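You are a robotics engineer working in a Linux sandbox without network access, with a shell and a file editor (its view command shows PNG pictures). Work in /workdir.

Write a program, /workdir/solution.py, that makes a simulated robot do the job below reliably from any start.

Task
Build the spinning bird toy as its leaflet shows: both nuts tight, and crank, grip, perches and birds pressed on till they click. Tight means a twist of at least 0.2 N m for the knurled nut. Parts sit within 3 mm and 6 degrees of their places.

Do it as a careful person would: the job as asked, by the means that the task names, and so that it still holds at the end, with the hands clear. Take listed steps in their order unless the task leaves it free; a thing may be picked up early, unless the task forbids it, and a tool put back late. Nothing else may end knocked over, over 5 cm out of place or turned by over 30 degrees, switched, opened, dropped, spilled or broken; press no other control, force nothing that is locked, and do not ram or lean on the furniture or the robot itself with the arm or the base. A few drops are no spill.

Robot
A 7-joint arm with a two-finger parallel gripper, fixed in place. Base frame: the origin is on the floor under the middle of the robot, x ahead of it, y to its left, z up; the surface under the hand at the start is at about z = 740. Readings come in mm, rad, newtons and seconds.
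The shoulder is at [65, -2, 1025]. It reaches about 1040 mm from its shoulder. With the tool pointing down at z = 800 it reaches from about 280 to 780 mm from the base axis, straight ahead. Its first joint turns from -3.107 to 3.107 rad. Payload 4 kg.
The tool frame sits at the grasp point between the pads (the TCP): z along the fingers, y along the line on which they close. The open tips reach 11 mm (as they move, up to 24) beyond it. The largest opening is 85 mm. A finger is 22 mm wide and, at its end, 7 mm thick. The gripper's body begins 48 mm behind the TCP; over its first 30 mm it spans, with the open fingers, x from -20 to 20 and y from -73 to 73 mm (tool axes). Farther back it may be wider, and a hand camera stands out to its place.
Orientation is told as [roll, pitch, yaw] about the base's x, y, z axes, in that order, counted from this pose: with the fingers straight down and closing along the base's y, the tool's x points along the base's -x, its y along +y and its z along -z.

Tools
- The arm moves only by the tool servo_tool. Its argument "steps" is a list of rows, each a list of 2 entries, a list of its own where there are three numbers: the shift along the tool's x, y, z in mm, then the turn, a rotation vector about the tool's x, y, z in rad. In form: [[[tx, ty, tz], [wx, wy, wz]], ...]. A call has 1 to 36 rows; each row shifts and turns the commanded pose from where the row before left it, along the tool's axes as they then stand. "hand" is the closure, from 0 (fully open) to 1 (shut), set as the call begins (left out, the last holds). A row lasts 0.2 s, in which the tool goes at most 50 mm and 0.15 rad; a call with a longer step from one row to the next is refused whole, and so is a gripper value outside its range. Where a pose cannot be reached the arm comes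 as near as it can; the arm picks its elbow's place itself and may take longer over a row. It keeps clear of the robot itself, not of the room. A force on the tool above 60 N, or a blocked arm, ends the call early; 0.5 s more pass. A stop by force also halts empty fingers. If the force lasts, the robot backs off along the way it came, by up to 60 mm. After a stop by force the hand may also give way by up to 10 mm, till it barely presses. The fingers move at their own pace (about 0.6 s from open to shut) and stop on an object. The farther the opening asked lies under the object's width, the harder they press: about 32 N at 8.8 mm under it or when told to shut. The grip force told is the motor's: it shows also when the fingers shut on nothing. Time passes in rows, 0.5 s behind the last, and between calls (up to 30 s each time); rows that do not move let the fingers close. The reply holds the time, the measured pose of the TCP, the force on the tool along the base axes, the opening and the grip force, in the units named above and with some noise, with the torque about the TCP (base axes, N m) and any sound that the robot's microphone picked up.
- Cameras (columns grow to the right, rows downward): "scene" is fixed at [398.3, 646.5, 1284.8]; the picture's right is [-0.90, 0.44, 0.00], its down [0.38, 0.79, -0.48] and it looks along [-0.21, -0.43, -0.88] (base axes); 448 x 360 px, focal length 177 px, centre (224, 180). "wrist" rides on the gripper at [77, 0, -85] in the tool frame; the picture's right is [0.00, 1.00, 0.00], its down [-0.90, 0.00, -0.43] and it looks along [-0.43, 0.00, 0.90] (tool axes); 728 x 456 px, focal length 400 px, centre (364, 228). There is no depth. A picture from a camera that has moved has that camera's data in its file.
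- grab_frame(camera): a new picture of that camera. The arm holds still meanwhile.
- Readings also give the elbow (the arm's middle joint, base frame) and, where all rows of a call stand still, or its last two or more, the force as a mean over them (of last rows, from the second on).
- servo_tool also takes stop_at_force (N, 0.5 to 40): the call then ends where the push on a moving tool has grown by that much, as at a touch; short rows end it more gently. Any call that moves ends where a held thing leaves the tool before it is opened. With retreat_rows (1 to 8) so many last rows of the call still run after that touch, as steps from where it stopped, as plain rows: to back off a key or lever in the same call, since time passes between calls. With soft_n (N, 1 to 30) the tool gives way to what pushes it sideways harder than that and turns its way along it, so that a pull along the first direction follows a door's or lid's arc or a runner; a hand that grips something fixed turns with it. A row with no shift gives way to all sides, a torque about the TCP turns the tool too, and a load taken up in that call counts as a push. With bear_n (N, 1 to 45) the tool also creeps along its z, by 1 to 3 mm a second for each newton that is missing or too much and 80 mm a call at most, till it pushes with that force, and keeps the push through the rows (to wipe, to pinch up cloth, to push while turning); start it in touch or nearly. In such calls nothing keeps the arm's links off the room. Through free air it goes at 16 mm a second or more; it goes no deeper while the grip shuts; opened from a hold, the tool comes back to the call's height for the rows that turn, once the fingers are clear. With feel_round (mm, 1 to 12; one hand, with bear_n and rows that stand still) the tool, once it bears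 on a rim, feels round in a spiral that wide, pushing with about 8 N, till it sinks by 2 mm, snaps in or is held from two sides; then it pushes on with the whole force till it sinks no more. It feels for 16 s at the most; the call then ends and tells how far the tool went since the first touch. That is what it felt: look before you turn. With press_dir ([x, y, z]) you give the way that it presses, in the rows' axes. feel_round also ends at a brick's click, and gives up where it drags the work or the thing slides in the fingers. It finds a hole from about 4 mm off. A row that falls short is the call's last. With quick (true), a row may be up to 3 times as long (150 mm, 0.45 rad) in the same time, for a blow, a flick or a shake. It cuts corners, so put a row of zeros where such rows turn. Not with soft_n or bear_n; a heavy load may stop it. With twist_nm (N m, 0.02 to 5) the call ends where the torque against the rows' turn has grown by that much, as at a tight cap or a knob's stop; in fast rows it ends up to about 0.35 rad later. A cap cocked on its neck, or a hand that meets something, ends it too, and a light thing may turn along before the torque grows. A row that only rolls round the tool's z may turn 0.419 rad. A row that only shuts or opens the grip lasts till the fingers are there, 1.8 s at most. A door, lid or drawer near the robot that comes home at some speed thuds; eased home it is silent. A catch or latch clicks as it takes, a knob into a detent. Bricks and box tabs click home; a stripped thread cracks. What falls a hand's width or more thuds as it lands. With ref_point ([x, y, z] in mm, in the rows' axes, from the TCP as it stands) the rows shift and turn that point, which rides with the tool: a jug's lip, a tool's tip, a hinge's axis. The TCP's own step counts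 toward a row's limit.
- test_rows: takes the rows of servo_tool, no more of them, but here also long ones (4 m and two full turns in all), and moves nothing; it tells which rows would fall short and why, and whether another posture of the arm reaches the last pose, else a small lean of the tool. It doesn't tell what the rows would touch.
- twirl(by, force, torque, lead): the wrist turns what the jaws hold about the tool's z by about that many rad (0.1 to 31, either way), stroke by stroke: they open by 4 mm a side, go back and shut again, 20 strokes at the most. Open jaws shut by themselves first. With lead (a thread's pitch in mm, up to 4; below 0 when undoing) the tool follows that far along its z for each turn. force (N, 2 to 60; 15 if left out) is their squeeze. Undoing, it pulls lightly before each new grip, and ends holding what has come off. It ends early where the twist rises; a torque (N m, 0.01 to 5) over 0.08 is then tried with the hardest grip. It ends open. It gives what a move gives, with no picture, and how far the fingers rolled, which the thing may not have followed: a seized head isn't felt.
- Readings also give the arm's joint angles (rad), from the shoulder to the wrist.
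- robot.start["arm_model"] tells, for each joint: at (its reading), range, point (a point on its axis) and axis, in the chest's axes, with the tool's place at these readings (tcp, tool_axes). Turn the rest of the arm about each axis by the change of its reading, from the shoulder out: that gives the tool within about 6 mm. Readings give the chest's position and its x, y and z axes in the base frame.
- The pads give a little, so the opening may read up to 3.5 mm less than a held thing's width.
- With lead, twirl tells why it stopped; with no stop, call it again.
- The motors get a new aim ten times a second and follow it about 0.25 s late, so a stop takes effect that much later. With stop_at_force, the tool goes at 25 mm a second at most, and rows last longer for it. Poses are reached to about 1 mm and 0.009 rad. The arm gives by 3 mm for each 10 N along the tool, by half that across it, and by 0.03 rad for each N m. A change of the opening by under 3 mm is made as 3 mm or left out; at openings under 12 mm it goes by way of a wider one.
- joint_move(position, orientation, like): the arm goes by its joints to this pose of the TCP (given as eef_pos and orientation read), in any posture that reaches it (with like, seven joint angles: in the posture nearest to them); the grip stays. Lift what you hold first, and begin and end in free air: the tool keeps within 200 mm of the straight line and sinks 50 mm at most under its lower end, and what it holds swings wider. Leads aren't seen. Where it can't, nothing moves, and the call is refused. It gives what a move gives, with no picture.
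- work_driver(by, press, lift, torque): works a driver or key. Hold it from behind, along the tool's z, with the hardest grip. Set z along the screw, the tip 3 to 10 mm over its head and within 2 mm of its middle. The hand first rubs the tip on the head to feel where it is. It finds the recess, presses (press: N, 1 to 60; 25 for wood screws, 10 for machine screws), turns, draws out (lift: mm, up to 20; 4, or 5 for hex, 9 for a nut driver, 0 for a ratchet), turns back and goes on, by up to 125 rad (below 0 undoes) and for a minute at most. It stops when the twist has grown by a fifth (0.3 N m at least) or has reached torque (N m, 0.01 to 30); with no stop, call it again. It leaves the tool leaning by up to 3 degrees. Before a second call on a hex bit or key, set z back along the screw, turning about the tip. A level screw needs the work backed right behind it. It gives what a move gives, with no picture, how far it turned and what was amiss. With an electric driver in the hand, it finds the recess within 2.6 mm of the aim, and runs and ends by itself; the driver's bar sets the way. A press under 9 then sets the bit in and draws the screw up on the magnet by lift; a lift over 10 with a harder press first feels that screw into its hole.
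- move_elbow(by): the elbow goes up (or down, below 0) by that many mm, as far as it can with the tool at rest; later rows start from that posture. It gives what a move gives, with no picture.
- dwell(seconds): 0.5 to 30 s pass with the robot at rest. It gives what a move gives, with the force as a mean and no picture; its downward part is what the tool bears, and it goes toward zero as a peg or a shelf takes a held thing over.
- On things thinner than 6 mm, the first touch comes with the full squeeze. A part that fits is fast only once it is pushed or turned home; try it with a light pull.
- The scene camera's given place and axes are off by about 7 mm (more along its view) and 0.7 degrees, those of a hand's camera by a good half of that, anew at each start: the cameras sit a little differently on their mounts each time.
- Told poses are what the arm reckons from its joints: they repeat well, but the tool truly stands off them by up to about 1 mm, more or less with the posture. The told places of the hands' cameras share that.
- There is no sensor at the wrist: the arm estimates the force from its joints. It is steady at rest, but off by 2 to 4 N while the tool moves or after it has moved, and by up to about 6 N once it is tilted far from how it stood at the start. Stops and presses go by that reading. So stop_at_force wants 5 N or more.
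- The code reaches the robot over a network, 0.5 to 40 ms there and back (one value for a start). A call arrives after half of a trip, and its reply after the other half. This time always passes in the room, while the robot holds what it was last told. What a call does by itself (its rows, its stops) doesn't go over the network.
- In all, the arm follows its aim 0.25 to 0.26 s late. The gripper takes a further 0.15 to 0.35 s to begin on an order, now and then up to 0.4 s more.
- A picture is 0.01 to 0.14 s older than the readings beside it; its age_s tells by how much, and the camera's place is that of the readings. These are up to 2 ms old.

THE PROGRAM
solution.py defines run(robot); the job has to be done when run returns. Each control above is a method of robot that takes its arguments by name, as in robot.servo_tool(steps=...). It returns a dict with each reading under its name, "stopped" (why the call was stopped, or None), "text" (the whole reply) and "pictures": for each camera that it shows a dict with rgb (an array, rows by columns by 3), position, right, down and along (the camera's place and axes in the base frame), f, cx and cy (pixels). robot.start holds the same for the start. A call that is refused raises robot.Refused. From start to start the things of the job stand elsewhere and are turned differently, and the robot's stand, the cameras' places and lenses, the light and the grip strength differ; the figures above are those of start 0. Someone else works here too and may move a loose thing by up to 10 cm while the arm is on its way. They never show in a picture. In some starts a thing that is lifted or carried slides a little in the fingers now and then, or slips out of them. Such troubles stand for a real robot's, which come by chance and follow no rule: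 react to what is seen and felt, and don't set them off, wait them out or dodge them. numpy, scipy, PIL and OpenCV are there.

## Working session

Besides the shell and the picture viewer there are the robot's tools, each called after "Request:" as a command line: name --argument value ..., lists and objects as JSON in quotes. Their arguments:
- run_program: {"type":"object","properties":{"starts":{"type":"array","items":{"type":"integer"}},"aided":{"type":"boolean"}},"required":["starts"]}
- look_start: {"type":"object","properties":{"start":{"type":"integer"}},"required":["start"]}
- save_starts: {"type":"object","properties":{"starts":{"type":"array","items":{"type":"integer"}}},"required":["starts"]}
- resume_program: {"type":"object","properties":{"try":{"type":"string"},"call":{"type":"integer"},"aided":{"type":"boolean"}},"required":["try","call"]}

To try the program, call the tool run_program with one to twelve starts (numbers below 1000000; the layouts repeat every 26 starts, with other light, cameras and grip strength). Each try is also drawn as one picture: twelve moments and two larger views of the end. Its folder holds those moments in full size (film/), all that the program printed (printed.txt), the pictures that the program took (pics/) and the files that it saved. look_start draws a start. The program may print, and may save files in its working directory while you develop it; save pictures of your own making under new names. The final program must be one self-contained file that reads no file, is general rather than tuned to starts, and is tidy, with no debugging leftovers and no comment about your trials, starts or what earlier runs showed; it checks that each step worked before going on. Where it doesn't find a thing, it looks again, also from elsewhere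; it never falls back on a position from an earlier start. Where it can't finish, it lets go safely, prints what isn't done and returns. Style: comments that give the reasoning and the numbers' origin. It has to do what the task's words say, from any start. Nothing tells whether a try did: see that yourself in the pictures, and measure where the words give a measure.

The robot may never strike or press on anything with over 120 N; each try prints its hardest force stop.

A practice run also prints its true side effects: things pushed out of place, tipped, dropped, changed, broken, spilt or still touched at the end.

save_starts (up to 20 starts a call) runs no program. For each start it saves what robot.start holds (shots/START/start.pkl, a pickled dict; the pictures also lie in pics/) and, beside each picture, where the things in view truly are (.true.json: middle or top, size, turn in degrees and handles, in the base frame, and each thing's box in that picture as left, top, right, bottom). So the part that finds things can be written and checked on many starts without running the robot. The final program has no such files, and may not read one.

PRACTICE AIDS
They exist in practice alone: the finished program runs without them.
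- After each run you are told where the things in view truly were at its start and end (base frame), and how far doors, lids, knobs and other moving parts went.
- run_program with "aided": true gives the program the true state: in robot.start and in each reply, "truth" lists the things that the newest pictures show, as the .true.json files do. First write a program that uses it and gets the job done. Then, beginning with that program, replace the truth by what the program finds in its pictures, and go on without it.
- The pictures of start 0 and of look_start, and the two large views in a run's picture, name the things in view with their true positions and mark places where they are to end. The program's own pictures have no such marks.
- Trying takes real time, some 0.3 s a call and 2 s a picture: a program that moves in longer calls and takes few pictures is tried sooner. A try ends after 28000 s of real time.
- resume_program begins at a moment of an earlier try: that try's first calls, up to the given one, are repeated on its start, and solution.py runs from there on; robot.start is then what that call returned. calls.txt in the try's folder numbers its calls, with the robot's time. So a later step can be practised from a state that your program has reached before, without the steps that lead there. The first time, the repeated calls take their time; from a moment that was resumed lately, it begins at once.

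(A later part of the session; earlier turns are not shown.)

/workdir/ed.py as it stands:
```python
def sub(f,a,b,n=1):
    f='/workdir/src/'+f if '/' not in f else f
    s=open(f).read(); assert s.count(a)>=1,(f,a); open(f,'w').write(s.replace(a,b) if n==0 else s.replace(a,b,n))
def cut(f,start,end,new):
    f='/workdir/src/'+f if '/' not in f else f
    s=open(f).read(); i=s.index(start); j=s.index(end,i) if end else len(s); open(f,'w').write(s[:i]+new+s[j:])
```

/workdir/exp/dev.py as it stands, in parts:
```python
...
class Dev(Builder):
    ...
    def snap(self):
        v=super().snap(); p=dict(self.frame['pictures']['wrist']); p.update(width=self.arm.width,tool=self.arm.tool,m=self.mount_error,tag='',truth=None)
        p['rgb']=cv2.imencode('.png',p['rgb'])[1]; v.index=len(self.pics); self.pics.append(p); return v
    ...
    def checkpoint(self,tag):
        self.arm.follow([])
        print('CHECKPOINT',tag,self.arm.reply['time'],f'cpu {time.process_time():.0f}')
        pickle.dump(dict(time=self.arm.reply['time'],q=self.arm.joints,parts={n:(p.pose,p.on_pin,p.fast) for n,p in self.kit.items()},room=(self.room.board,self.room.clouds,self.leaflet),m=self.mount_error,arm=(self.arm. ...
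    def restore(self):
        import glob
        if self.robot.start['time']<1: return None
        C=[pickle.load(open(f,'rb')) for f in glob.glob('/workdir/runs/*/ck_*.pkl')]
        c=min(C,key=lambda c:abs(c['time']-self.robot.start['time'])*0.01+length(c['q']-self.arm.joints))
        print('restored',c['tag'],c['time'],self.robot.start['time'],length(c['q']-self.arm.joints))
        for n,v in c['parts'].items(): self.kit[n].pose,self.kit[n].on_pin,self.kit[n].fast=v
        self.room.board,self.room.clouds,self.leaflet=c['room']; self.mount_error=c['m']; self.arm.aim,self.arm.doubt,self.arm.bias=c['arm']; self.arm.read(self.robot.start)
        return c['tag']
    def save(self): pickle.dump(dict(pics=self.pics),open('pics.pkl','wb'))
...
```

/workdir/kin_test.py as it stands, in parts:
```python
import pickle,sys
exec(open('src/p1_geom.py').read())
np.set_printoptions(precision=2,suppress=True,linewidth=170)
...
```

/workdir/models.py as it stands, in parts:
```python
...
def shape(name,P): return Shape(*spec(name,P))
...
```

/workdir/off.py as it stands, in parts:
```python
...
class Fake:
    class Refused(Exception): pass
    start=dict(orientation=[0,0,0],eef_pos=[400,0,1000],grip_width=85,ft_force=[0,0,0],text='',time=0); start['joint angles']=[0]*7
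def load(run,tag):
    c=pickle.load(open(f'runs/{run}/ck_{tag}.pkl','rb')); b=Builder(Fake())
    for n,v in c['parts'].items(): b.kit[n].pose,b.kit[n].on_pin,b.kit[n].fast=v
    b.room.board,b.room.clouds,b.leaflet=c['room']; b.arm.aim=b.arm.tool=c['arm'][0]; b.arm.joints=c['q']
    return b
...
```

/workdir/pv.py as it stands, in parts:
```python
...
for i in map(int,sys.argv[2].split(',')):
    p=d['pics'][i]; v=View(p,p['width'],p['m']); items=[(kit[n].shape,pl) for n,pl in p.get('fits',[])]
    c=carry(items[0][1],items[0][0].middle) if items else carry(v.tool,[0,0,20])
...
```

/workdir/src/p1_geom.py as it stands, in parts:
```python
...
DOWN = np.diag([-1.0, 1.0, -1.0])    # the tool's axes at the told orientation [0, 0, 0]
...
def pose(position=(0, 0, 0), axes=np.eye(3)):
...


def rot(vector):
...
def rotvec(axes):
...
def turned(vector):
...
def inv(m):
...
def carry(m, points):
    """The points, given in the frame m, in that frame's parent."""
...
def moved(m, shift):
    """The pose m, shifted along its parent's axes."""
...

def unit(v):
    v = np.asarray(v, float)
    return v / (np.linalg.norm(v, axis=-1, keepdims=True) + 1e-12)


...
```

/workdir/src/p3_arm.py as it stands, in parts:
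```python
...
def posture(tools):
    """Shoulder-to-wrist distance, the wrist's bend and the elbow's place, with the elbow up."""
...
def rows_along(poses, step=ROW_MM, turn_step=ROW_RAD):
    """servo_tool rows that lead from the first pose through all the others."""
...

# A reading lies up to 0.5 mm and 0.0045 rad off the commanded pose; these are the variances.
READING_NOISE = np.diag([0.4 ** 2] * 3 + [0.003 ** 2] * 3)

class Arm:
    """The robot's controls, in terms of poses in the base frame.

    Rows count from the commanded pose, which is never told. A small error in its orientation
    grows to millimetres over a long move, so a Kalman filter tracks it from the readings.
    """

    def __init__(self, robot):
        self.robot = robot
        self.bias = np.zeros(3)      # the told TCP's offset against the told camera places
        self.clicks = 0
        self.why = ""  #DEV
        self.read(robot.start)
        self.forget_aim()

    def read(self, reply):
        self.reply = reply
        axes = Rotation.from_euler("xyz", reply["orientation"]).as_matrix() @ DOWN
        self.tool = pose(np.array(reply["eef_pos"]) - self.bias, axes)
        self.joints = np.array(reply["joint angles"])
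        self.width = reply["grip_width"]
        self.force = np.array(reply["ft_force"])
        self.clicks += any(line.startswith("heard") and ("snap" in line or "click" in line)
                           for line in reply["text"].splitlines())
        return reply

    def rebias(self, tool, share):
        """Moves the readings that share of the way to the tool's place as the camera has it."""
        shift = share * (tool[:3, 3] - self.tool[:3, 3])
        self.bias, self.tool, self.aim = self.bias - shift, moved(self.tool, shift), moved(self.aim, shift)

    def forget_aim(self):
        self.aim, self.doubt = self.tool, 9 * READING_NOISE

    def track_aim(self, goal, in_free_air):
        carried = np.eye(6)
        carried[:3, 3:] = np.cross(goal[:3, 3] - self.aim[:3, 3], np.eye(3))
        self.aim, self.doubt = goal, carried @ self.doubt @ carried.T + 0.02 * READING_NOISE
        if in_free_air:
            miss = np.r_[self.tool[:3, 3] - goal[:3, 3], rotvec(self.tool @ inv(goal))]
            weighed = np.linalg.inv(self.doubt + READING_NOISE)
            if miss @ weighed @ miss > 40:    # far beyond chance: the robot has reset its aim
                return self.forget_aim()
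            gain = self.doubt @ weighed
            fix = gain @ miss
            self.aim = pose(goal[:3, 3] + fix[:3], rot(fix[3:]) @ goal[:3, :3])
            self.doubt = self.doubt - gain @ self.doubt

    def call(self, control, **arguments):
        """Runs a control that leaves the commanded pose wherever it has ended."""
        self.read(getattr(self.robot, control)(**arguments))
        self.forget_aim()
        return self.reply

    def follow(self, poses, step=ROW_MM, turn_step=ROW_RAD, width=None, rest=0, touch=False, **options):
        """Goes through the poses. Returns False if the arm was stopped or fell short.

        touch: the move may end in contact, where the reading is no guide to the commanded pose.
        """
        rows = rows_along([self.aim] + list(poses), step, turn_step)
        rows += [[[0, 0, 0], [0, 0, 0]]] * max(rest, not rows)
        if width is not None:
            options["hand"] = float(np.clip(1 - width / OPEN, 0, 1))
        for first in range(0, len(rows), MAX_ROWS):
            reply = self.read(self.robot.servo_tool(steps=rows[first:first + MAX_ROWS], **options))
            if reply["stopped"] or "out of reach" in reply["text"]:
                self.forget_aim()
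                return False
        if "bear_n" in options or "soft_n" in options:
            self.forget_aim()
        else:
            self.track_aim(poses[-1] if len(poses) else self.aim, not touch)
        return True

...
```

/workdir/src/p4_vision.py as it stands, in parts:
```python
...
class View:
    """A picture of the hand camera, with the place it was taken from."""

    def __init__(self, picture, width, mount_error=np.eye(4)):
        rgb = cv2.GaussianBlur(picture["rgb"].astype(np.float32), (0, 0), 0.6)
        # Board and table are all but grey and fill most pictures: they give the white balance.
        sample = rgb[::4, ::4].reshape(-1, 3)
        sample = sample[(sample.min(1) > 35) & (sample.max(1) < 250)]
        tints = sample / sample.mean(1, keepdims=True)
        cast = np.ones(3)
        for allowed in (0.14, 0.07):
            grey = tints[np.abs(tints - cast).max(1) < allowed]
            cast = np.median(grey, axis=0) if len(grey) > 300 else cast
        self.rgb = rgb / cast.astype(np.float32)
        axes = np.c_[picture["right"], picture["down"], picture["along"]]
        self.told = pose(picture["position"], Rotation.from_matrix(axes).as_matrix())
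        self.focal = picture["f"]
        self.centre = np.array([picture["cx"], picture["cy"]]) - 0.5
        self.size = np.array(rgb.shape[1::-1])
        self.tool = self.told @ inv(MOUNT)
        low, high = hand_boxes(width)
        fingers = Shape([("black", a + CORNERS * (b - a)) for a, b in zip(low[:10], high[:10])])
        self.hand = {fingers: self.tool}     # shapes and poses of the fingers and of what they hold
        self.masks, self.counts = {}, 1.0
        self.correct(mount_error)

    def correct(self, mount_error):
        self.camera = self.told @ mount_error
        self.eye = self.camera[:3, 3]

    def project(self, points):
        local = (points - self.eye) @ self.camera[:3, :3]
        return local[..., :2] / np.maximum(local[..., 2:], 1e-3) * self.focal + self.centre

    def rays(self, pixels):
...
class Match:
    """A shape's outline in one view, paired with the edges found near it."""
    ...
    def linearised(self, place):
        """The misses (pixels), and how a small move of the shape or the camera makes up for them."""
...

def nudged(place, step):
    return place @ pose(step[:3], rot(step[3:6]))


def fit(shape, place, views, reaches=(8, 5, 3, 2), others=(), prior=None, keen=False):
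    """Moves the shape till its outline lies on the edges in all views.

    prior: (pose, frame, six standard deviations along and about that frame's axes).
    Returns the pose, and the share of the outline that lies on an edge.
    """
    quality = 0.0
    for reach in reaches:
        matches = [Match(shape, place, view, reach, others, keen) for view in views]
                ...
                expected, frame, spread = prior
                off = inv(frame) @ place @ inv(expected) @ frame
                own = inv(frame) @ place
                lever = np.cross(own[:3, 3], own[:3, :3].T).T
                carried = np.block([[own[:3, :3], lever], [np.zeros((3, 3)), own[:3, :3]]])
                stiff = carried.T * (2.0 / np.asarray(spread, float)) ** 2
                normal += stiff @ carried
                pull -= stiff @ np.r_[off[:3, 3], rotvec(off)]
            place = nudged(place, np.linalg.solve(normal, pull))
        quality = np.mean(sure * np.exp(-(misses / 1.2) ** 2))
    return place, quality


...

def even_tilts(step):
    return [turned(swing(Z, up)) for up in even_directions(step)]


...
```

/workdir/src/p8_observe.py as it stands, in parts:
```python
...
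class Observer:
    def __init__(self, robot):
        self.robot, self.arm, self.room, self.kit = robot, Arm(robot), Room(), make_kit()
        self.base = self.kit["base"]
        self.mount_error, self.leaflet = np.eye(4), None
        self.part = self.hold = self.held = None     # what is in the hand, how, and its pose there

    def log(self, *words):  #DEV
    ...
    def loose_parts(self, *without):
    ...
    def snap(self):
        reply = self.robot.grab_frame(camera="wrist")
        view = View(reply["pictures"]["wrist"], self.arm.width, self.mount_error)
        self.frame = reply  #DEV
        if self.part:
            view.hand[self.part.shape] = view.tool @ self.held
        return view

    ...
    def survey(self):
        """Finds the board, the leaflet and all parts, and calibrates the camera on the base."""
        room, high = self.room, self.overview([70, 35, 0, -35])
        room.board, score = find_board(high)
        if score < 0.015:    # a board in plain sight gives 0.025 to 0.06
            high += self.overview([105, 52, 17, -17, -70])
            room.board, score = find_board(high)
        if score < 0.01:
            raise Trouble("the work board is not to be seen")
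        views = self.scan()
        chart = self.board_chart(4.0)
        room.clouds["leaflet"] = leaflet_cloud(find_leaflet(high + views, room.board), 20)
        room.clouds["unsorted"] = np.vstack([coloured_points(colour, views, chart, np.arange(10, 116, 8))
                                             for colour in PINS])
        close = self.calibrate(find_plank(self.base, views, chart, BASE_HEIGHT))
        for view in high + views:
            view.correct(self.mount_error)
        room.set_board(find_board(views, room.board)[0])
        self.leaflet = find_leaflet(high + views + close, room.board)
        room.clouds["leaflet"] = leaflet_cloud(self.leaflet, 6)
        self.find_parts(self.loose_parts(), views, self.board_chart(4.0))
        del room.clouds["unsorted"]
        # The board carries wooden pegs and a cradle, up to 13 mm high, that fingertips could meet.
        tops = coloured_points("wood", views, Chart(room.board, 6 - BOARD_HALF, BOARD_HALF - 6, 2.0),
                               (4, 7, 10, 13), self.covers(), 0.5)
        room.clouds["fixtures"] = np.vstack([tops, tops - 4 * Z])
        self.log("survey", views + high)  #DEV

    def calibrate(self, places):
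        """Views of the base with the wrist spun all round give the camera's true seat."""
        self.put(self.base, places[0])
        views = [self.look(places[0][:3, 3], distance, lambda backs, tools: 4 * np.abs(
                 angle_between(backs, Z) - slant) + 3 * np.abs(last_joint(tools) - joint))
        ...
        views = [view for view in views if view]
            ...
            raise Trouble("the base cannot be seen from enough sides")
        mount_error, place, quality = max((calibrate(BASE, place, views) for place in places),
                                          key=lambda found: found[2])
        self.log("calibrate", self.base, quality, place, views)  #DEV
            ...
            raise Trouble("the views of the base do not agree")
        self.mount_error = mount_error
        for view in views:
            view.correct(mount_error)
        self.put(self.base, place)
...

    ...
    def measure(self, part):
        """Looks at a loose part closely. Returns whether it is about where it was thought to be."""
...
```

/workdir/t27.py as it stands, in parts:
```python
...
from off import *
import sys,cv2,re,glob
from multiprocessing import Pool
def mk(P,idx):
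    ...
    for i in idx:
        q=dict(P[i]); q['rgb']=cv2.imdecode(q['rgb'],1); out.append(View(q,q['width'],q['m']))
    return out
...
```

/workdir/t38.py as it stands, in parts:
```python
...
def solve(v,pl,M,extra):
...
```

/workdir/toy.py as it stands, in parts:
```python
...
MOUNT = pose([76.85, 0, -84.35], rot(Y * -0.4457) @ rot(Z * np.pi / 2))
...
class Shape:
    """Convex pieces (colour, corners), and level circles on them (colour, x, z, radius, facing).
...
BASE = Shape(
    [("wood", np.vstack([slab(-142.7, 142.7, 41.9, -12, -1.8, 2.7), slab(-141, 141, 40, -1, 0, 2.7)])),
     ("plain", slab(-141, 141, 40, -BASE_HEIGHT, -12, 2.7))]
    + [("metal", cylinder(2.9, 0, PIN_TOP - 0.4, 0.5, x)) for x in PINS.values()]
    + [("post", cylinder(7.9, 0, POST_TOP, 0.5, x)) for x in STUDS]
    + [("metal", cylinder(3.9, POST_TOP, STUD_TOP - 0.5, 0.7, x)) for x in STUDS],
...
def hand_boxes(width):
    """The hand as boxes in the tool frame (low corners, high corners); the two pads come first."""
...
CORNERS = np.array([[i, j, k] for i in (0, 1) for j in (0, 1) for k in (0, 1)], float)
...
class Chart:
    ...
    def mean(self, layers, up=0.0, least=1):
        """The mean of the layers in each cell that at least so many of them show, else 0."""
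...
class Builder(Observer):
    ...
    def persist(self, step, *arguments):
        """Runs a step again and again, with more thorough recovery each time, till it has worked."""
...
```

```bash
cd /workdir && cp -r src bak/src_023 && cat > e.py <<'EOF'
from ed import *
sub('p1_geom.py','''def unit(v):''','''def small_move(step):
    """The pose for a shift and a turn, given as six numbers."""
    return pose(step[:3], rot(step[3:6]))


def unit(v):''')
sub('p3_arm.py','''# A reading lies up''','''def joint_screws(start, angles):
    """For each joint, the small move (base frame) that a radian more of it would give the hand."""
    model, link, screws = start["arm_model"], pose(start["chest position"]), []
    for at, point, axis, angle in zip(model["at"], model["point"], unit(model["axis"]), angles):
        screws.append(np.r_[np.cross(carry(link, point), link[:3, :3] @ axis), link[:3, :3] @ axis])
        link = link @ pose(point) @ turned(axis * (angle - at)) @ pose(np.negative(point))
    return np.array(screws)


# A reading lies up''')
cut('p3_arm.py','class Arm:','    def call(self','''class Arm:
    """The robot's controls, in terms of true poses in the base frame.

    Rows count from the commanded pose, which is never told. A small error in its orientation
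    grows to millimetres over a long move, so a Kalman filter tracks it from the readings.
    """

    def __init__(self, robot):
        self.robot = robot
        self.bias = np.zeros(3)      # the told TCP's offset against the told camera places
        self.errors = np.zeros(13)   # of the camera's seat (a small move) and of the 7 joints' zeros
        self.clicks = 0
        self.why = ""  #DEV
        self.read(robot.start)
        self.forget_aim()

    @property
    def correction(self):
        """What makes a told pose a true one in the present posture."""
        return small_move(self.errors[6:] @ self.screws)

    @property
    def tool(self):
        return self.correction @ self.told_tool

    @property
    def aim(self):
        return self.correction @ self.told_aim

    def read(self, reply):
        self.reply = reply
        axes = Rotation.from_euler("xyz", reply["orientation"]).as_matrix() @ DOWN
        self.told_tool = pose(np.array(reply["eef_pos"]) - self.bias, axes)
        self.joints = np.array(reply["joint angles"])
        self.screws = joint_screws(self.robot.start, self.joints)
        self.width = reply["grip_width"]
        self.force = np.array(reply["ft_force"])
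        self.clicks += any(line.startswith("heard") and ("snap" in line or "click" in line)
                           for line in reply["text"].splitlines())
        return reply

    def rebias(self, tool, share):
        """Moves the readings that share of the way to the tool's place as the camera has it."""
        shift = share * (tool[:3, 3] - self.tool[:3, 3])
        self.bias = self.bias - shift
        self.told_tool, self.told_aim = moved(self.told_tool, shift), moved(self.told_aim, shift)

    def forget_aim(self):
        self.told_aim, self.doubt = self.told_tool, 9 * READING_NOISE

    def track_aim(self, goal, in_free_air):
        carried = np.eye(6)
        carried[:3, 3:] = np.cross(goal[:3, 3] - self.told_aim[:3, 3], np.eye(3))
        self.told_aim, self.doubt = goal, carried @ self.doubt @ carried.T + 0.02 * READING_NOISE
        if in_free_air:
            miss = np.r_[self.told_tool[:3, 3] - goal[:3, 3], rotvec(self.told_tool @ inv(goal))]
            weighed = np.linalg.inv(self.doubt + READING_NOISE)
            if miss @ weighed @ miss > 40:    # far beyond chance: the robot has reset its aim
                return self.forget_aim()
            gain = self.doubt @ weighed
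            fix = gain @ miss
            self.told_aim = pose(goal[:3, 3] + fix[:3], rot(fix[3:]) @ goal[:3, :3])
            self.doubt = self.doubt - gain @ self.doubt

''')
sub('p3_arm.py','''        rows = rows_along([self.aim] + list(poses), step, turn_step)
        rows += ''','''        poses = [self.aim, *poses]
        rows, told_goal = rows_along(poses, step, turn_step), inv(self.correction) @ poses[-1]
        rows += ''')
sub('p3_arm.py','self.track_aim(poses[-1] if len(poses) else self.aim, not touch)','self.track_aim(told_goal, not touch)')
sub('p4_vision.py','def __init__(self, picture, width, mount_error=np.eye(4)):','def __init__(self, picture, width, screws, errors):')
cut('p4_vision.py','        self.tool = self.told @ inv(MOUNT)','    def project','''        low, high = hand_boxes(width)
        self.fingers = Shape([("black", a + CORNERS * (b - a)) for a, b in zip(low[:10], high[:10])])
        self.hand = {}       # shapes and poses of the fingers and of what they hold
        self.screws, self.masks, self.counts = screws, {}, 1.0
        self.correct(errors)

    def correct(self, errors):
        """Allows for the errors of the camera's seat and of the joints' zeros."""
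        seat = small_move(errors[6:] @ self.screws) @ self.told
        self.camera = seat @ small_move(errors)
        self.eye = self.camera[:3, 3]
        self.tool = self.hand[self.fingers] = seat @ inv(MOUNT)

''')
cut('p4_vision.py','def nudged','def fit(','')
sub('p4_vision.py','place = nudged(place, np.linalg.solve(normal, pull))','place = place @ small_move(np.linalg.solve(normal, pull))')
cut('p4_vision.py','def calibrate','def even_tilts','''# How far the camera's seat (mm, rad) and the joints' zeros (rad) are likely to be off.
LIKELY_ERRORS = np.array([4.0] * 3 + [0.007] * 3 + [0.003] * 7)


def calibrate(shape, place, views):
    """Finds the errors of the camera's seat and the joints' zeros, from views of one shape.

    Returns them, the shape's pose and the share of its outline that lies on an edge.
    """
    errors = np.zeros(13)
    stiffness = np.r_[np.zeros(6), (2.0 / LIKELY_ERRORS) ** 2]    # edge points count as 2 px off
    damping = np.r_[[0.3] * 3, [300.0] * 3, np.zeros(13)]
    for view in views:
        view.correct(errors)
    for reach in (3, 2, 2, 2):
        matches = []
        for view in views:    # at first the views disagree, so each finds its edges by itself
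            own = place
            if reach == 3:
                own, _ = fit(shape, place, [view], (16, 10, 6, 4),
                             prior=(place, place, [5, 5, 5, 0.02, 0.02, 0.03]))
            matches.append(Match(shape, own, view, reach))
        sure = np.concatenate([match.sure for match in matches])
        for scale in (20, 3, 1, 0.5) if reach == 3 else (0.5, 0.5):
            misses, rows = [], []
            for match in matches:
                view, (miss, by_shape, by_camera) = match.view, match.linearised(place)
                shifts, turns = np.split(view.screws, 2, axis=1)
                axes = view.camera[:3, :3]
                by_joints = by_camera @ np.c_[(shifts + np.cross(turns, view.eye)) @ axes, turns @ axes].T
                misses, rows = misses + [miss], rows + [np.c_[by_shape, by_camera, by_joints]]
            misses, rows = np.concatenate(misses), np.vstack(rows)
            weights = sure / (1 + (misses / scale) ** 2)
            step = np.linalg.solve(rows.T @ (rows * weights[:, None]) + np.diag(stiffness + damping),
                                   rows.T @ (weights * misses) - stiffness * np.r_[np.zeros(6), errors])
            place, errors = place @ small_move(step), errors + step[6:]
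            for view in views:
                view.correct(errors)
    return errors, place, np.mean(sure * np.exp(-(misses / 1.2) ** 2))


''')
sub('p8_observe.py','self.mount_error, self.leaflet = np.eye(4), None','self.leaflet = None')
sub('p8_observe.py','self.arm.width, self.mount_error)','self.arm.width, self.arm.screws, self.arm.errors)')
sub('p8_observe.py','view.correct(self.mount_error)','view.correct(self.arm.errors)')
sub('p8_observe.py','''        mount_error, place, quality = max((calibrate(BASE, place, views) for place in places),
                                          key=lambda found: found[2])''','''        errors, place, quality = max((calibrate(BASE, place, views) for place in places),
                                     key=lambda found: found[2])''')
sub('p8_observe.py','''        self.mount_error = mount_error
        for view in views:
            view.correct(mount_error)''','''        self.arm.errors = errors
        self.log("errors", errors[:3], errors[3:] * 1e3)  #DEV
        for view in views:
            view.correct(errors)''')
sub('p8_observe.py',"give the camera's true seat.","give the errors of camera and joints.")
sub('exp/dev.py',"m=self.mount_error,tag='',","m=self.arm.errors,screws=self.arm.screws,q=self.arm.joints,tag='',")
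sub('exp/dev.py',"m=self.mount_error,arm=(self.arm.aim,","m=self.arm.errors,arm=(self.arm.told_aim,")
sub('exp/dev.py',"self.mount_error=c['m']; self.arm.aim,","self.arm.errors=c['m']; self.arm.told_aim,")
sub('./off.py',"b.arm.aim=b.arm.tool=c","b.arm.told_aim=b.arm.told_tool=c")
sub('./off.py',"    start=dict(orientation","    start=dict({k:v for k,v in pickle.load(open('/workdir/runs/023_start191/start.pkl','rb')).items() if k in('arm_model','chest position')},orientation")
sub('./off.py',"def load(run","def view_of(p):\n    m=p['m']; return View(p,p['width'],p.get('screws',np.zeros((7,6))),np.r_[m[:3,3],rotvec(m),np.zeros(7)] if m.ndim==2 else m)\ndef load(run")
sub('./t27.py',"View(q,q['width'],q['m'])","view_of(q)")
sub('./pv.py',"View(p,p['width'],p['m'])","view_of(p)")
sub('./pv.py',"import sys","import sys\nfrom off import view_of")
EOF
python3 e.py && grep -n "nudged" src/*.py; cat > exp/e9.py <<'EOF'
def run(robot):
    b=Dev(robot); sys.stdout=open('log.txt','w'); b.persist(b.survey); b.checkpoint('green gear')
    for p in b.loose_parts():
        if p.pose is not None and p.kind in ('gear','bridge','perch','crank'):
            try: b.measure(p)
            except Trouble as t: print(t)
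    b.save(); sys.stdout.flush()
EOF
python3 build.py exp/dev.py exp/e9.py && cat > t43.py <<'EOF'
from off import *
from t27 import mk
for run,idx in (('023_start191',range(34,42)),('023_start191',range(13,21)),('023_start158',range(13,21))):
    P=pickle.load(open(f'runs/{run}/pics.pkl','rb'))['pics']; S=pickle.load(open(f'runs/{run}/start.pkl','rb'))
    for p in P: p['screws']=joint_screws(S,p['q'])
    v=mk(P,list(idx)); e,pl,q=calibrate(BASE,P[-1]['base'],v); print(q,e[:3],e[3:]*1e3,pl[:3,3],np.degrees(pl[:2,2]))
EOF
python3 t43.py
```

```text
0.8550618473420368 [ 3.9   1.45 -2.53] [ 1.54 -3.21 -8.15 -0.    6.45 -2.16 -3.25 -2.09  4.34  1.47] [533.53 337.5  771.09] [-0.35 -0.11]
0.8543598155472583 [ 3.95  1.46 -1.85] [ 3.18 -3.71 -7.72  0.    4.63 -2.4  -3.62 -3.16  4.09  1.  ] [534.22 338.26 771.39] [-0.44 -0.32]
0.8435582513757508 [-0.26 -2.07 -2.47] [-5.88 -8.19  2.64 -0.    0.32 -1.98  2.18  1.15 -1.63 -1.14] [702.76 247.23 769.26] [0.63 0.55]
```

Request:
run_program --starts '[191,158,177,176,163,134,170,181]'

```text
start 191: the program ran to its end; ended at 141 s after 163 calls; force stops 0; side effects: none; picture: runs/024_start191/film.png
truly, at the start (base frame, mm): toy base middle [535.0, 337.0, 778.0], turned -45.0 degrees; green gear middle [133.0, 516.0, 768.0], turned -63.0 degrees; red gear middle [313.0, 398.0, 768.0], turned -142.0 degrees; yellow gear middle [274.0, 667.0, 768.0], turned -76.0 degrees; blue gear middle [306.0, 528.0, 768.0], turned -97.0 degrees; gear bridge middle [443.0, 245.0, 761.0], turned -45.0 degrees; knurled nut middle [426.0, 643.0, 747.0], turned -139.0 degrees; knurled nut middle [503.0, 498.0, 757.0], turned 56.0 degrees; green crank middle [741.0, 290.0, 758.0], turned -150.0 degrees; crank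 grip middle [377.0, 166.0, 752.0], turned -137.0 degrees; red perch middle [729.0, 234.0, 805.0], turned -45.0 degrees; red bird middle [902.0, 190.0, 749.0], turned -103.0 degrees; yellow perch middle [676.0, 181.0, 787.0], turned -45.0 degrees; yellow bird middle [785.0, 34.0, 759.0], turned 126.0 degrees; blue perch middle [684.0, 251.0, 757.0], turned -46.0 degrees; blue bird middle [743.0, -43.0, 759.0], turned -84.0 degrees
truly, at the end (base frame, mm): toy base middle [535.0, 337.0, 778.0], turned -45.0 degrees; green gear middle [133.0, 516.0, 768.0], turned -63.0 degrees; red gear middle [313.0, 398.0, 768.0], turned -142.0 degrees; yellow gear middle [274.0, 667.0, 768.0], turned -76.0 degrees; blue gear middle [306.0, 528.0, 768.0], turned -97.0 degrees; gear bridge middle [443.0, 245.0, 761.0], turned -45.0 degrees; knurled nut middle [426.0, 643.0, 747.0], turned -139.0 degrees; knurled nut middle [503.0, 498.0, 757.0], turned 56.0 degrees; green crank middle [741.0, 290.0, 758.0], turned -150.0 degrees; red perch middle [729.0, 234.0, 805.0], turned -45.0 degrees; yellow perch middle [676.0, 181.0, 787.0], turned -45.0 degrees; yellow bird middle [785.0, 34.0, 759.0], turned 126.0 degrees; blue perch middle [684.0, 251.0, 757.0], turned -46.0 degrees; blue bird middle [743.0, -43.0, 759.0], turned -84.0 degrees; grey work board middle [503.0, 305.0, 751.0], turned -45.0 degrees; bird toy leaflet middle [732.0, 547.0, 873.0], turned -38.0 degrees

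start 158: the program ran to its end; ended at 136 s after 162 calls; force stops 0; side effects: none; picture: runs/024_start158/film.png
truly, at the start (base frame, mm): toy base middle [703.0, 246.0, 776.0], turned -130.0 degrees; green gear middle [239.0, 400.0, 768.0], turned 106.0 degrees; red gear middle [483.0, 361.0, 768.0], turned -100.0 degrees; yellow gear middle [431.0, 598.0, 768.0], turned -129.0 degrees; blue gear middle [327.0, 523.0, 768.0], turned -86.0 degrees; gear bridge middle [549.0, 139.0, 761.0], turned -45.0 degrees; knurled nut middle [552.0, 502.0, 751.0], turned 130.0 degrees; knurled nut middle [538.0, 554.0, 747.0], turned 37.0 degrees; green crank middle [445.0, 124.0, 757.0], turned 57.0 degrees; crank grip middle [763.0, 48.0, 758.0], turned 153.0 degrees; red perch middle [835.0, 128.0, 805.0], turned -45.0 degrees; red bird middle [631.0, -78.0, 751.0], turned -31.0 degrees; yellow perch middle [782.0, 75.0, 787.0], turned -45.0 degrees; yellow bird middle [772.0, -152.0, 759.0], turned -17.0 degrees; blue perch middle [918.0, -19.0, 757.0], turned -85.0 degrees; blue bird middle [557.0, 66.0, 759.0], turned -51.0 degrees
truly, at the end (base frame, mm): toy base middle [703.0, 246.0, 776.0], turned -130.0 degrees; green gear middle [239.0, 400.0, 768.0], turned 106.0 degrees; red gear middle [483.0, 361.0, 768.0], turned -100.0 degrees; yellow gear middle [431.0, 598.0, 768.0], turned -129.0 degrees; blue gear middle [327.0, 523.0, 768.0], turned -86.0 degrees; gear bridge middle [549.0, 139.0, 761.0], turned -45.0 degrees; knurled nut middle [538.0, 554.0, 747.0], turned 37.0 degrees; green crank middle [445.0, 124.0, 757.0], turned 57.0 degrees; crank grip middle [763.0, 48.0, 758.0], turned 153.0 degrees; red perch middle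 [835.0, 128.0, 805.0], turned -45.0 degrees; yellow perch middle [782.0, 75.0, 787.0], turned -45.0 degrees; blue perch middle [918.0, -19.0, 757.0], turned -85.0 degrees; blue bird middle [557.0, 66.0, 759.0], turned -51.0 degrees; grey work board middle [609.0, 199.0, 751.0], turned -45.0 degrees; bird toy leaflet middle [872.0, 455.0, 873.0], turned -45.0 degrees

start 177: the program ran to its end; ended at 144 s after 162 calls; force stops 0; side effects: none; picture: runs/024_start177/film.png
truly, at the start (base frame, mm): toy base middle [499.0, 377.0, 778.0], turned 150.0 degrees; green gear middle [246.0, 480.0, 768.0], turned -110.0 degrees; red gear middle [522.0, 540.0, 766.0], turned 135.0 degrees; yellow gear middle [231.0, 618.0, 768.0], turned -29.0 degrees; blue gear middle [383.0, 706.0, 763.0], turned 87.0 degrees; gear bridge middle [425.0, 268.0, 761.0], turned -45.0 degrees; knurled nut middle [268.0, 714.0, 757.0], turned 172.0 degrees; knurled nut middle [406.0, 629.0, 757.0], turned -45.0 degrees; green crank middle [450.0, 153.0, 758.0], turned 3.0 degrees; crank grip middle [714.0, 178.0, 758.0], turned 36.0 degrees; red perch middle [711.0, 256.0, 805.0], turned -45.0 degrees; red bird middle [754.0, 213.0, 759.0], turned 116.0 degrees; yellow perch middle [658.0, 203.0, 787.0], turned -45.0 degrees; yellow bird middle [734.0, -2.0, 759.0], turned -25.0 degrees; blue perch middle [669.0, 166.0, 757.0], turned 143.0 degrees; blue bird middle [402.0, 185.0, 759.0], turned 78.0 degrees
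truly, at the end (base frame, mm): toy base middle [499.0, 377.0, 778.0], turned 150.0 degrees; green gear middle [246.0, 480.0, 768.0], turned -110.0 degrees; red gear middle [522.0, 540.0, 766.0], turned 135.0 degrees; yellow gear middle [231.0, 618.0, 768.0], turned -29.0 degrees; blue gear middle [383.0, 706.0, 763.0], turned 87.0 degrees; gear bridge middle [425.0, 268.0, 761.0], turned -45.0 degrees; knurled nut middle [268.0, 714.0, 757.0], turned 172.0 degrees; knurled nut middle [406.0, 629.0, 757.0], turned -45.0 degrees; green crank middle [450.0, 153.0, 758.0], turned 3.0 degrees; crank grip middle [714.0, 178.0, 758.0], turned 36.0 degrees; red perch middle [711.0, 256.0, 805.0], turned -45.0 degrees; red bird middle [754.0, 213.0, 759.0], turned 116.0 degrees; yellow perch middle [658.0, 203.0, 787.0], turned -45.0 degrees; yellow bird middle [734.0, -2.0, 759.0], turned -25.0 degrees; blue perch middle [669.0, 166.0, 757.0], turned 143.0 degrees; blue bird middle [402.0, 185.0, 759.0], turned 78.0 degrees

start 176: the program ran to its end; ended at 133 s after 162 calls; force stops 0; side effects: none; picture: runs/024_start176/film.png
truly, at the start (base frame, mm): toy base middle [403.0, 375.0, 778.0], turned -55.0 degrees; green gear middle [44.0, 564.0, 768.0], turned -22.0 degrees; red gear middle [218.0, 640.0, 768.0], turned -9.0 degrees; yellow gear middle [316.0, 575.0, 768.0], turned 91.0 degrees; blue gear middle [246.0, 756.0, 764.0], turned 162.0 degrees; gear bridge middle [337.0, 280.0, 761.0], turned -45.0 degrees; knurled nut middle [375.0, 614.0, 747.0], turned -151.0 degrees; knurled nut middle [426.0, 505.0, 757.0], turned -22.0 degrees; green crank middle [710.0, 145.0, 758.0], turned 164.0 degrees; crank grip middle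 [691.0, 314.0, 748.0], turned 168.0 degrees; red perch middle [623.0, 269.0, 805.0], turned -45.0 degrees; red bird middle [766.0, 188.0, 759.0], turned -27.0 degrees; yellow perch middle [570.0, 216.0, 787.0], turned -45.0 degrees; yellow bird middle [499.0, 210.0, 759.0], turned 52.0 degrees; blue perch middle [536.0, 420.0, 757.0], turned 93.0 degrees; blue bird middle [593.0, 62.0, 759.0], turned 76.0 degrees
truly, at the end (base frame, mm): toy base middle [403.0, 375.0, 778.0], turned -55.0 degrees; green gear middle [44.0, 564.0, 768.0], turned -22.0 degrees; red gear middle [218.0, 640.0, 768.0], turned -9.0 degrees; yellow gear middle [316.0, 575.0, 768.0], turned 91.0 degrees; gear bridge middle [337.0, 280.0, 761.0], turned -45.0 degrees; green crank middle [710.0, 145.0, 758.0], turned 164.0 degrees; crank grip middle [691.0, 314.0, 748.0], turned 168.0 degrees; red perch middle [623.0, 269.0, 805.0], turned -45.0 degrees; red bird middle [766.0, 188.0, 759.0], turned -27.0 degrees; yellow perch middle [570.0, 216.0, 787.0], turned -45.0 degrees; yellow bird middle [499.0, 210.0, 759.0], turned 52.0 degrees; blue bird middle [593.0, 62.0, 759.0], turned 76.0 degrees; grey work board middle [397.0, 340.0, 751.0], turned -45.0 degrees; bird toy leaflet middle [646.0, 603.0, 873.0], turned -41.0 degrees

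start 163: the program ran to its end; ended at 127 s after 162 calls; force stops 0; side effects: none; picture: runs/024_start163/film.png
truly, at the start (base frame, mm): toy base middle [541.0, 337.0, 778.0], turned -46.0 degrees; green gear middle [195.0, 630.0, 765.0], turned 103.0 degrees; red gear middle [314.0, 562.0, 768.0], turned 130.0 degrees; yellow gear middle [464.0, 533.0, 768.0], turned -28.0 degrees; blue gear middle [125.0, 519.0, 768.0], turned 162.0 degrees; gear bridge middle [447.0, 247.0, 761.0], turned -46.0 degrees; knurled nut middle [322.0, 667.0, 757.0], turned -95.0 degrees; green crank middle [800.0, 12.0, 758.0], turned 41.0 degrees; crank grip middle [731.0, 91.0, 758.0], turned 177.0 degrees; red perch middle [733.0, 230.0, 805.0], turned -46.0 degrees; red bird middle [667.0, 138.0, 759.0], turned -46.0 degrees; yellow perch middle [679.0, 178.0, 787.0], turned -46.0 degrees; yellow bird middle [670.0, 357.0, 759.0], turned -42.0 degrees; blue bird middle [646.0, 59.0, 759.0], turned 74.0 degrees
truly, at the end (base frame, mm): toy base middle [541.0, 337.0, 778.0], turned -46.0 degrees; green gear middle [195.0, 630.0, 765.0], turned 103.0 degrees; red gear middle [314.0, 562.0, 768.0], turned 130.0 degrees; yellow gear middle [464.0, 533.0, 768.0], turned -28.0 degrees; blue gear middle [125.0, 519.0, 768.0], turned 162.0 degrees; gear bridge middle [447.0, 247.0, 761.0], turned -46.0 degrees; knurled nut middle [322.0, 667.0, 757.0], turned -95.0 degrees; red perch middle [733.0, 230.0, 805.0], turned -46.0 degrees; red bird middle [667.0, 138.0, 759.0], turned -46.0 degrees; yellow perch middle [679.0, 178.0, 787.0], turned -46.0 degrees; yellow bird middle [670.0, 357.0, 759.0], turned -42.0 degrees; blue perch middle [758.0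, 210.0, 757.0], turned -55.0 degrees; grey work board middle [509.0, 306.0, 751.0], turned -46.0 degrees; bird toy leaflet middle [753.0, 544.0, 873.0], turned -35.0 degrees

start 134: the program ran to its end; ended at 122 s after 162 calls; force stops 0; side effects: none; picture: runs/024_start134/film.png
truly, at the start (base frame, mm): toy base middle [554.0, 324.0, 778.0], turned 153.0 degrees; green gear middle [363.0, 449.0, 768.0], turned 105.0 degrees; red gear middle [248.0, 322.0, 768.0], turned -57.0 degrees; yellow gear middle [222.0, 562.0, 768.0], turned -125.0 degrees; blue gear middle [408.0, 600.0, 764.0], turned -129.0 degrees; gear bridge middle [442.0, 186.0, 761.0], turned -44.0 degrees; knurled nut middle [390.0, 303.0, 757.0], turned -91.0 degrees; green crank middle [781.0, -7.0, 758.0], turned 98.0 degrees; red perch middle [729.0, 179.0, 805.0], turned -44.0 degrees; red bird middle [586.0, 15.0, 759.0], turned 14.0 degrees; yellow perch middle [676.0, 125.0, 787.0], turned -44.0 degrees; yellow bird middle [823.0, 120.0, 759.0], turned -104.0 degrees; blue bird middle [866.0, 39.0, 759.0], turned -57.0 degrees; grey work board middle [502.0, 247.0, 751.0], turned -44.0 degrees
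truly, at the end (base frame, mm): toy base middle [554.0, 324.0, 778.0], turned 153.0 degrees; green gear middle [363.0, 449.0, 768.0], turned 105.0 degrees; red gear middle [248.0, 322.0, 768.0], turned -57.0 degrees; gear bridge middle [442.0, 186.0, 761.0], turned -44.0 degrees; green crank middle [781.0, -7.0, 758.0], turned 98.0 degrees; crank grip middle [639.0, 57.0, 758.0], turned 102.0 degrees; red perch middle [729.0, 179.0, 805.0], turned -44.0 degrees; red bird middle [586.0, 15.0, 759.0], turned 14.0 degrees; yellow perch middle [676.0, 125.0, 787.0], turned -44.0 degrees; yellow bird middle [823.0, 120.0, 759.0], turned -104.0 degrees; blue perch middle [663.0, 91.0, 757.0], turned 15.0 degrees; blue bird middle [866.0, 39.0, 759.0], turned -57.0 degrees; grey work board middle [502.0, 247.0, 751.0], turned -44.0 degrees; bird toy leaflet middle [792.0, 427.0, 873.0], turned -34.0 degrees

start 170: the program ran to its end; ended at 128 s after 162 calls; force stops 0; side effects: none; picture: runs/024_start170/film.png
truly, at the start (base frame, mm): toy base middle [597.0, 301.0, 778.0], turned -36.0 degrees; green gear middle [155.0, 507.0, 768.0], turned 63.0 degrees; red gear middle [267.0, 418.0, 768.0], turned 136.0 degrees; yellow gear middle [419.0, 405.0, 768.0], turned 55.0 degrees; blue gear middle [567.0, 539.0, 758.0], turned 102.0 degrees; gear bridge middle [465.0, 230.0, 761.0], turned -47.0 degrees; knurled nut middle [346.0, 608.0, 757.0], turned -129.0 degrees; knurled nut middle [282.0, 659.0, 751.0], turned 99.0 degrees; green crank middle [494.0, 57.0, 751.0], turned -54.0 degrees; crank grip middle [541.0, 224.0, 758.0], turned 100.0 degrees; red perch middle [751.0, 209.0, 805.0], turned -47.0 degrees; red bird middle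 [764.0, 1.0, 759.0], turned -74.0 degrees; yellow perch middle [696.0, 158.0, 787.0], turned -47.0 degrees; yellow bird middle [817.0, 239.0, 751.0], turned 138.0 degrees; blue perch middle [648.0, 66.0, 757.0], turned 40.0 degrees; blue bird middle [900.0, 142.0, 755.0], turned 96.0 degrees
truly, at the end (base frame, mm): toy base middle [597.0, 301.0, 778.0], turned -36.0 degrees; green gear middle [155.0, 507.0, 768.0], turned 63.0 degrees; red gear middle [267.0, 418.0, 768.0], turned 136.0 degrees; yellow gear middle [419.0, 405.0, 768.0], turned 55.0 degrees; blue gear middle [567.0, 539.0, 758.0], turned 102.0 degrees; gear bridge middle [465.0, 230.0, 761.0], turned -47.0 degrees; knurled nut middle [346.0, 608.0, 757.0], turned -129.0 degrees; knurled nut middle [282.0, 659.0, 751.0], turned 99.0 degrees; crank grip middle [541.0, 224.0, 758.0], turned 100.0 degrees; red perch middle [751.0, 209.0, 805.0], turned -47.0 degrees; yellow perch middle [696.0, 158.0, 787.0], turned -47.0 degrees; yellow bird middle [817.0, 239.0, 751.0], turned 138.0 degrees; blue bird middle [900.0, 142.0, 755.0], turned 96.0 degrees; grey work board middle [527.0, 288.0, 751.0], turned -47.0 degrees; bird toy leaflet middle [746.0, 576.0, 873.0], turned -47.0 degrees

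start 181: the program ran to its end; ended at 199 s after 165 calls; force stops 0; side effects: none; picture: runs/024_start181/film.png
truly, at the start (base frame, mm): toy base middle [561.0, 360.0, 778.0], turned 90.0 degrees; green gear middle [382.0, 707.0, 764.0], turned 152.0 degrees; red gear middle [199.0, 419.0, 768.0], turned -158.0 degrees; yellow gear middle [274.0, 634.0, 768.0], turned -19.0 degrees; blue gear middle [200.0, 704.0, 765.0], turned -49.0 degrees; gear bridge middle [407.0, 280.0, 761.0], turned -45.0 degrees; knurled nut middle [370.0, 506.0, 757.0], turned 180.0 degrees; knurled nut middle [433.0, 541.0, 757.0], turned -118.0 degrees; green crank middle [775.0, 236.0, 758.0], turned 130.0 degrees; red perch middle [694.0, 269.0, 805.0], turned -45.0 degrees; red bird middle [709.0, 11.0, 759.0], turned 166.0 degrees; yellow perch middle [641.0, 216.0, 787.0], turned -45.0 degrees; yellow bird middle [689.0, 115.0, 759.0], turned -62.0 degrees; blue bird middle [392.0, 192.0, 759.0], turned 48.0 degrees
truly, at the end (base frame, mm): toy base middle [561.0, 360.0, 778.0], turned 90.0 degrees; green gear middle [382.0, 707.0, 764.0], turned 152.0 degrees; red gear middle [199.0, 419.0, 768.0], turned -158.0 degrees; yellow gear middle [274.0, 634.0, 768.0], turned -19.0 degrees; blue gear middle [200.0, 704.0, 765.0], turned -49.0 degrees; gear bridge middle [407.0, 280.0, 761.0], turned -45.0 degrees; green crank middle [775.0, 236.0, 758.0], turned 130.0 degrees; red perch middle [694.0, 269.0, 805.0], turned -45.0 degrees; red bird middle [709.0, 11.0, 759.0], turned 166.0 degrees; yellow perch middle [641.0, 216.0, 787.0], turned -45.0 degrees; yellow bird middle [689.0, 115.0, 759.0], turned -62.0 degrees; blue perch middle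 [725.0, 178.0, 757.0], turned -26.0 degrees; blue bird middle [392.0, 192.0, 759.0], turned 48.0 degrees; grey work board middle [467.0, 340.0, 751.0], turned -45.0 degrees; bird toy leaflet middle [739.0, 597.0, 873.0], turned -46.0 degrees
```

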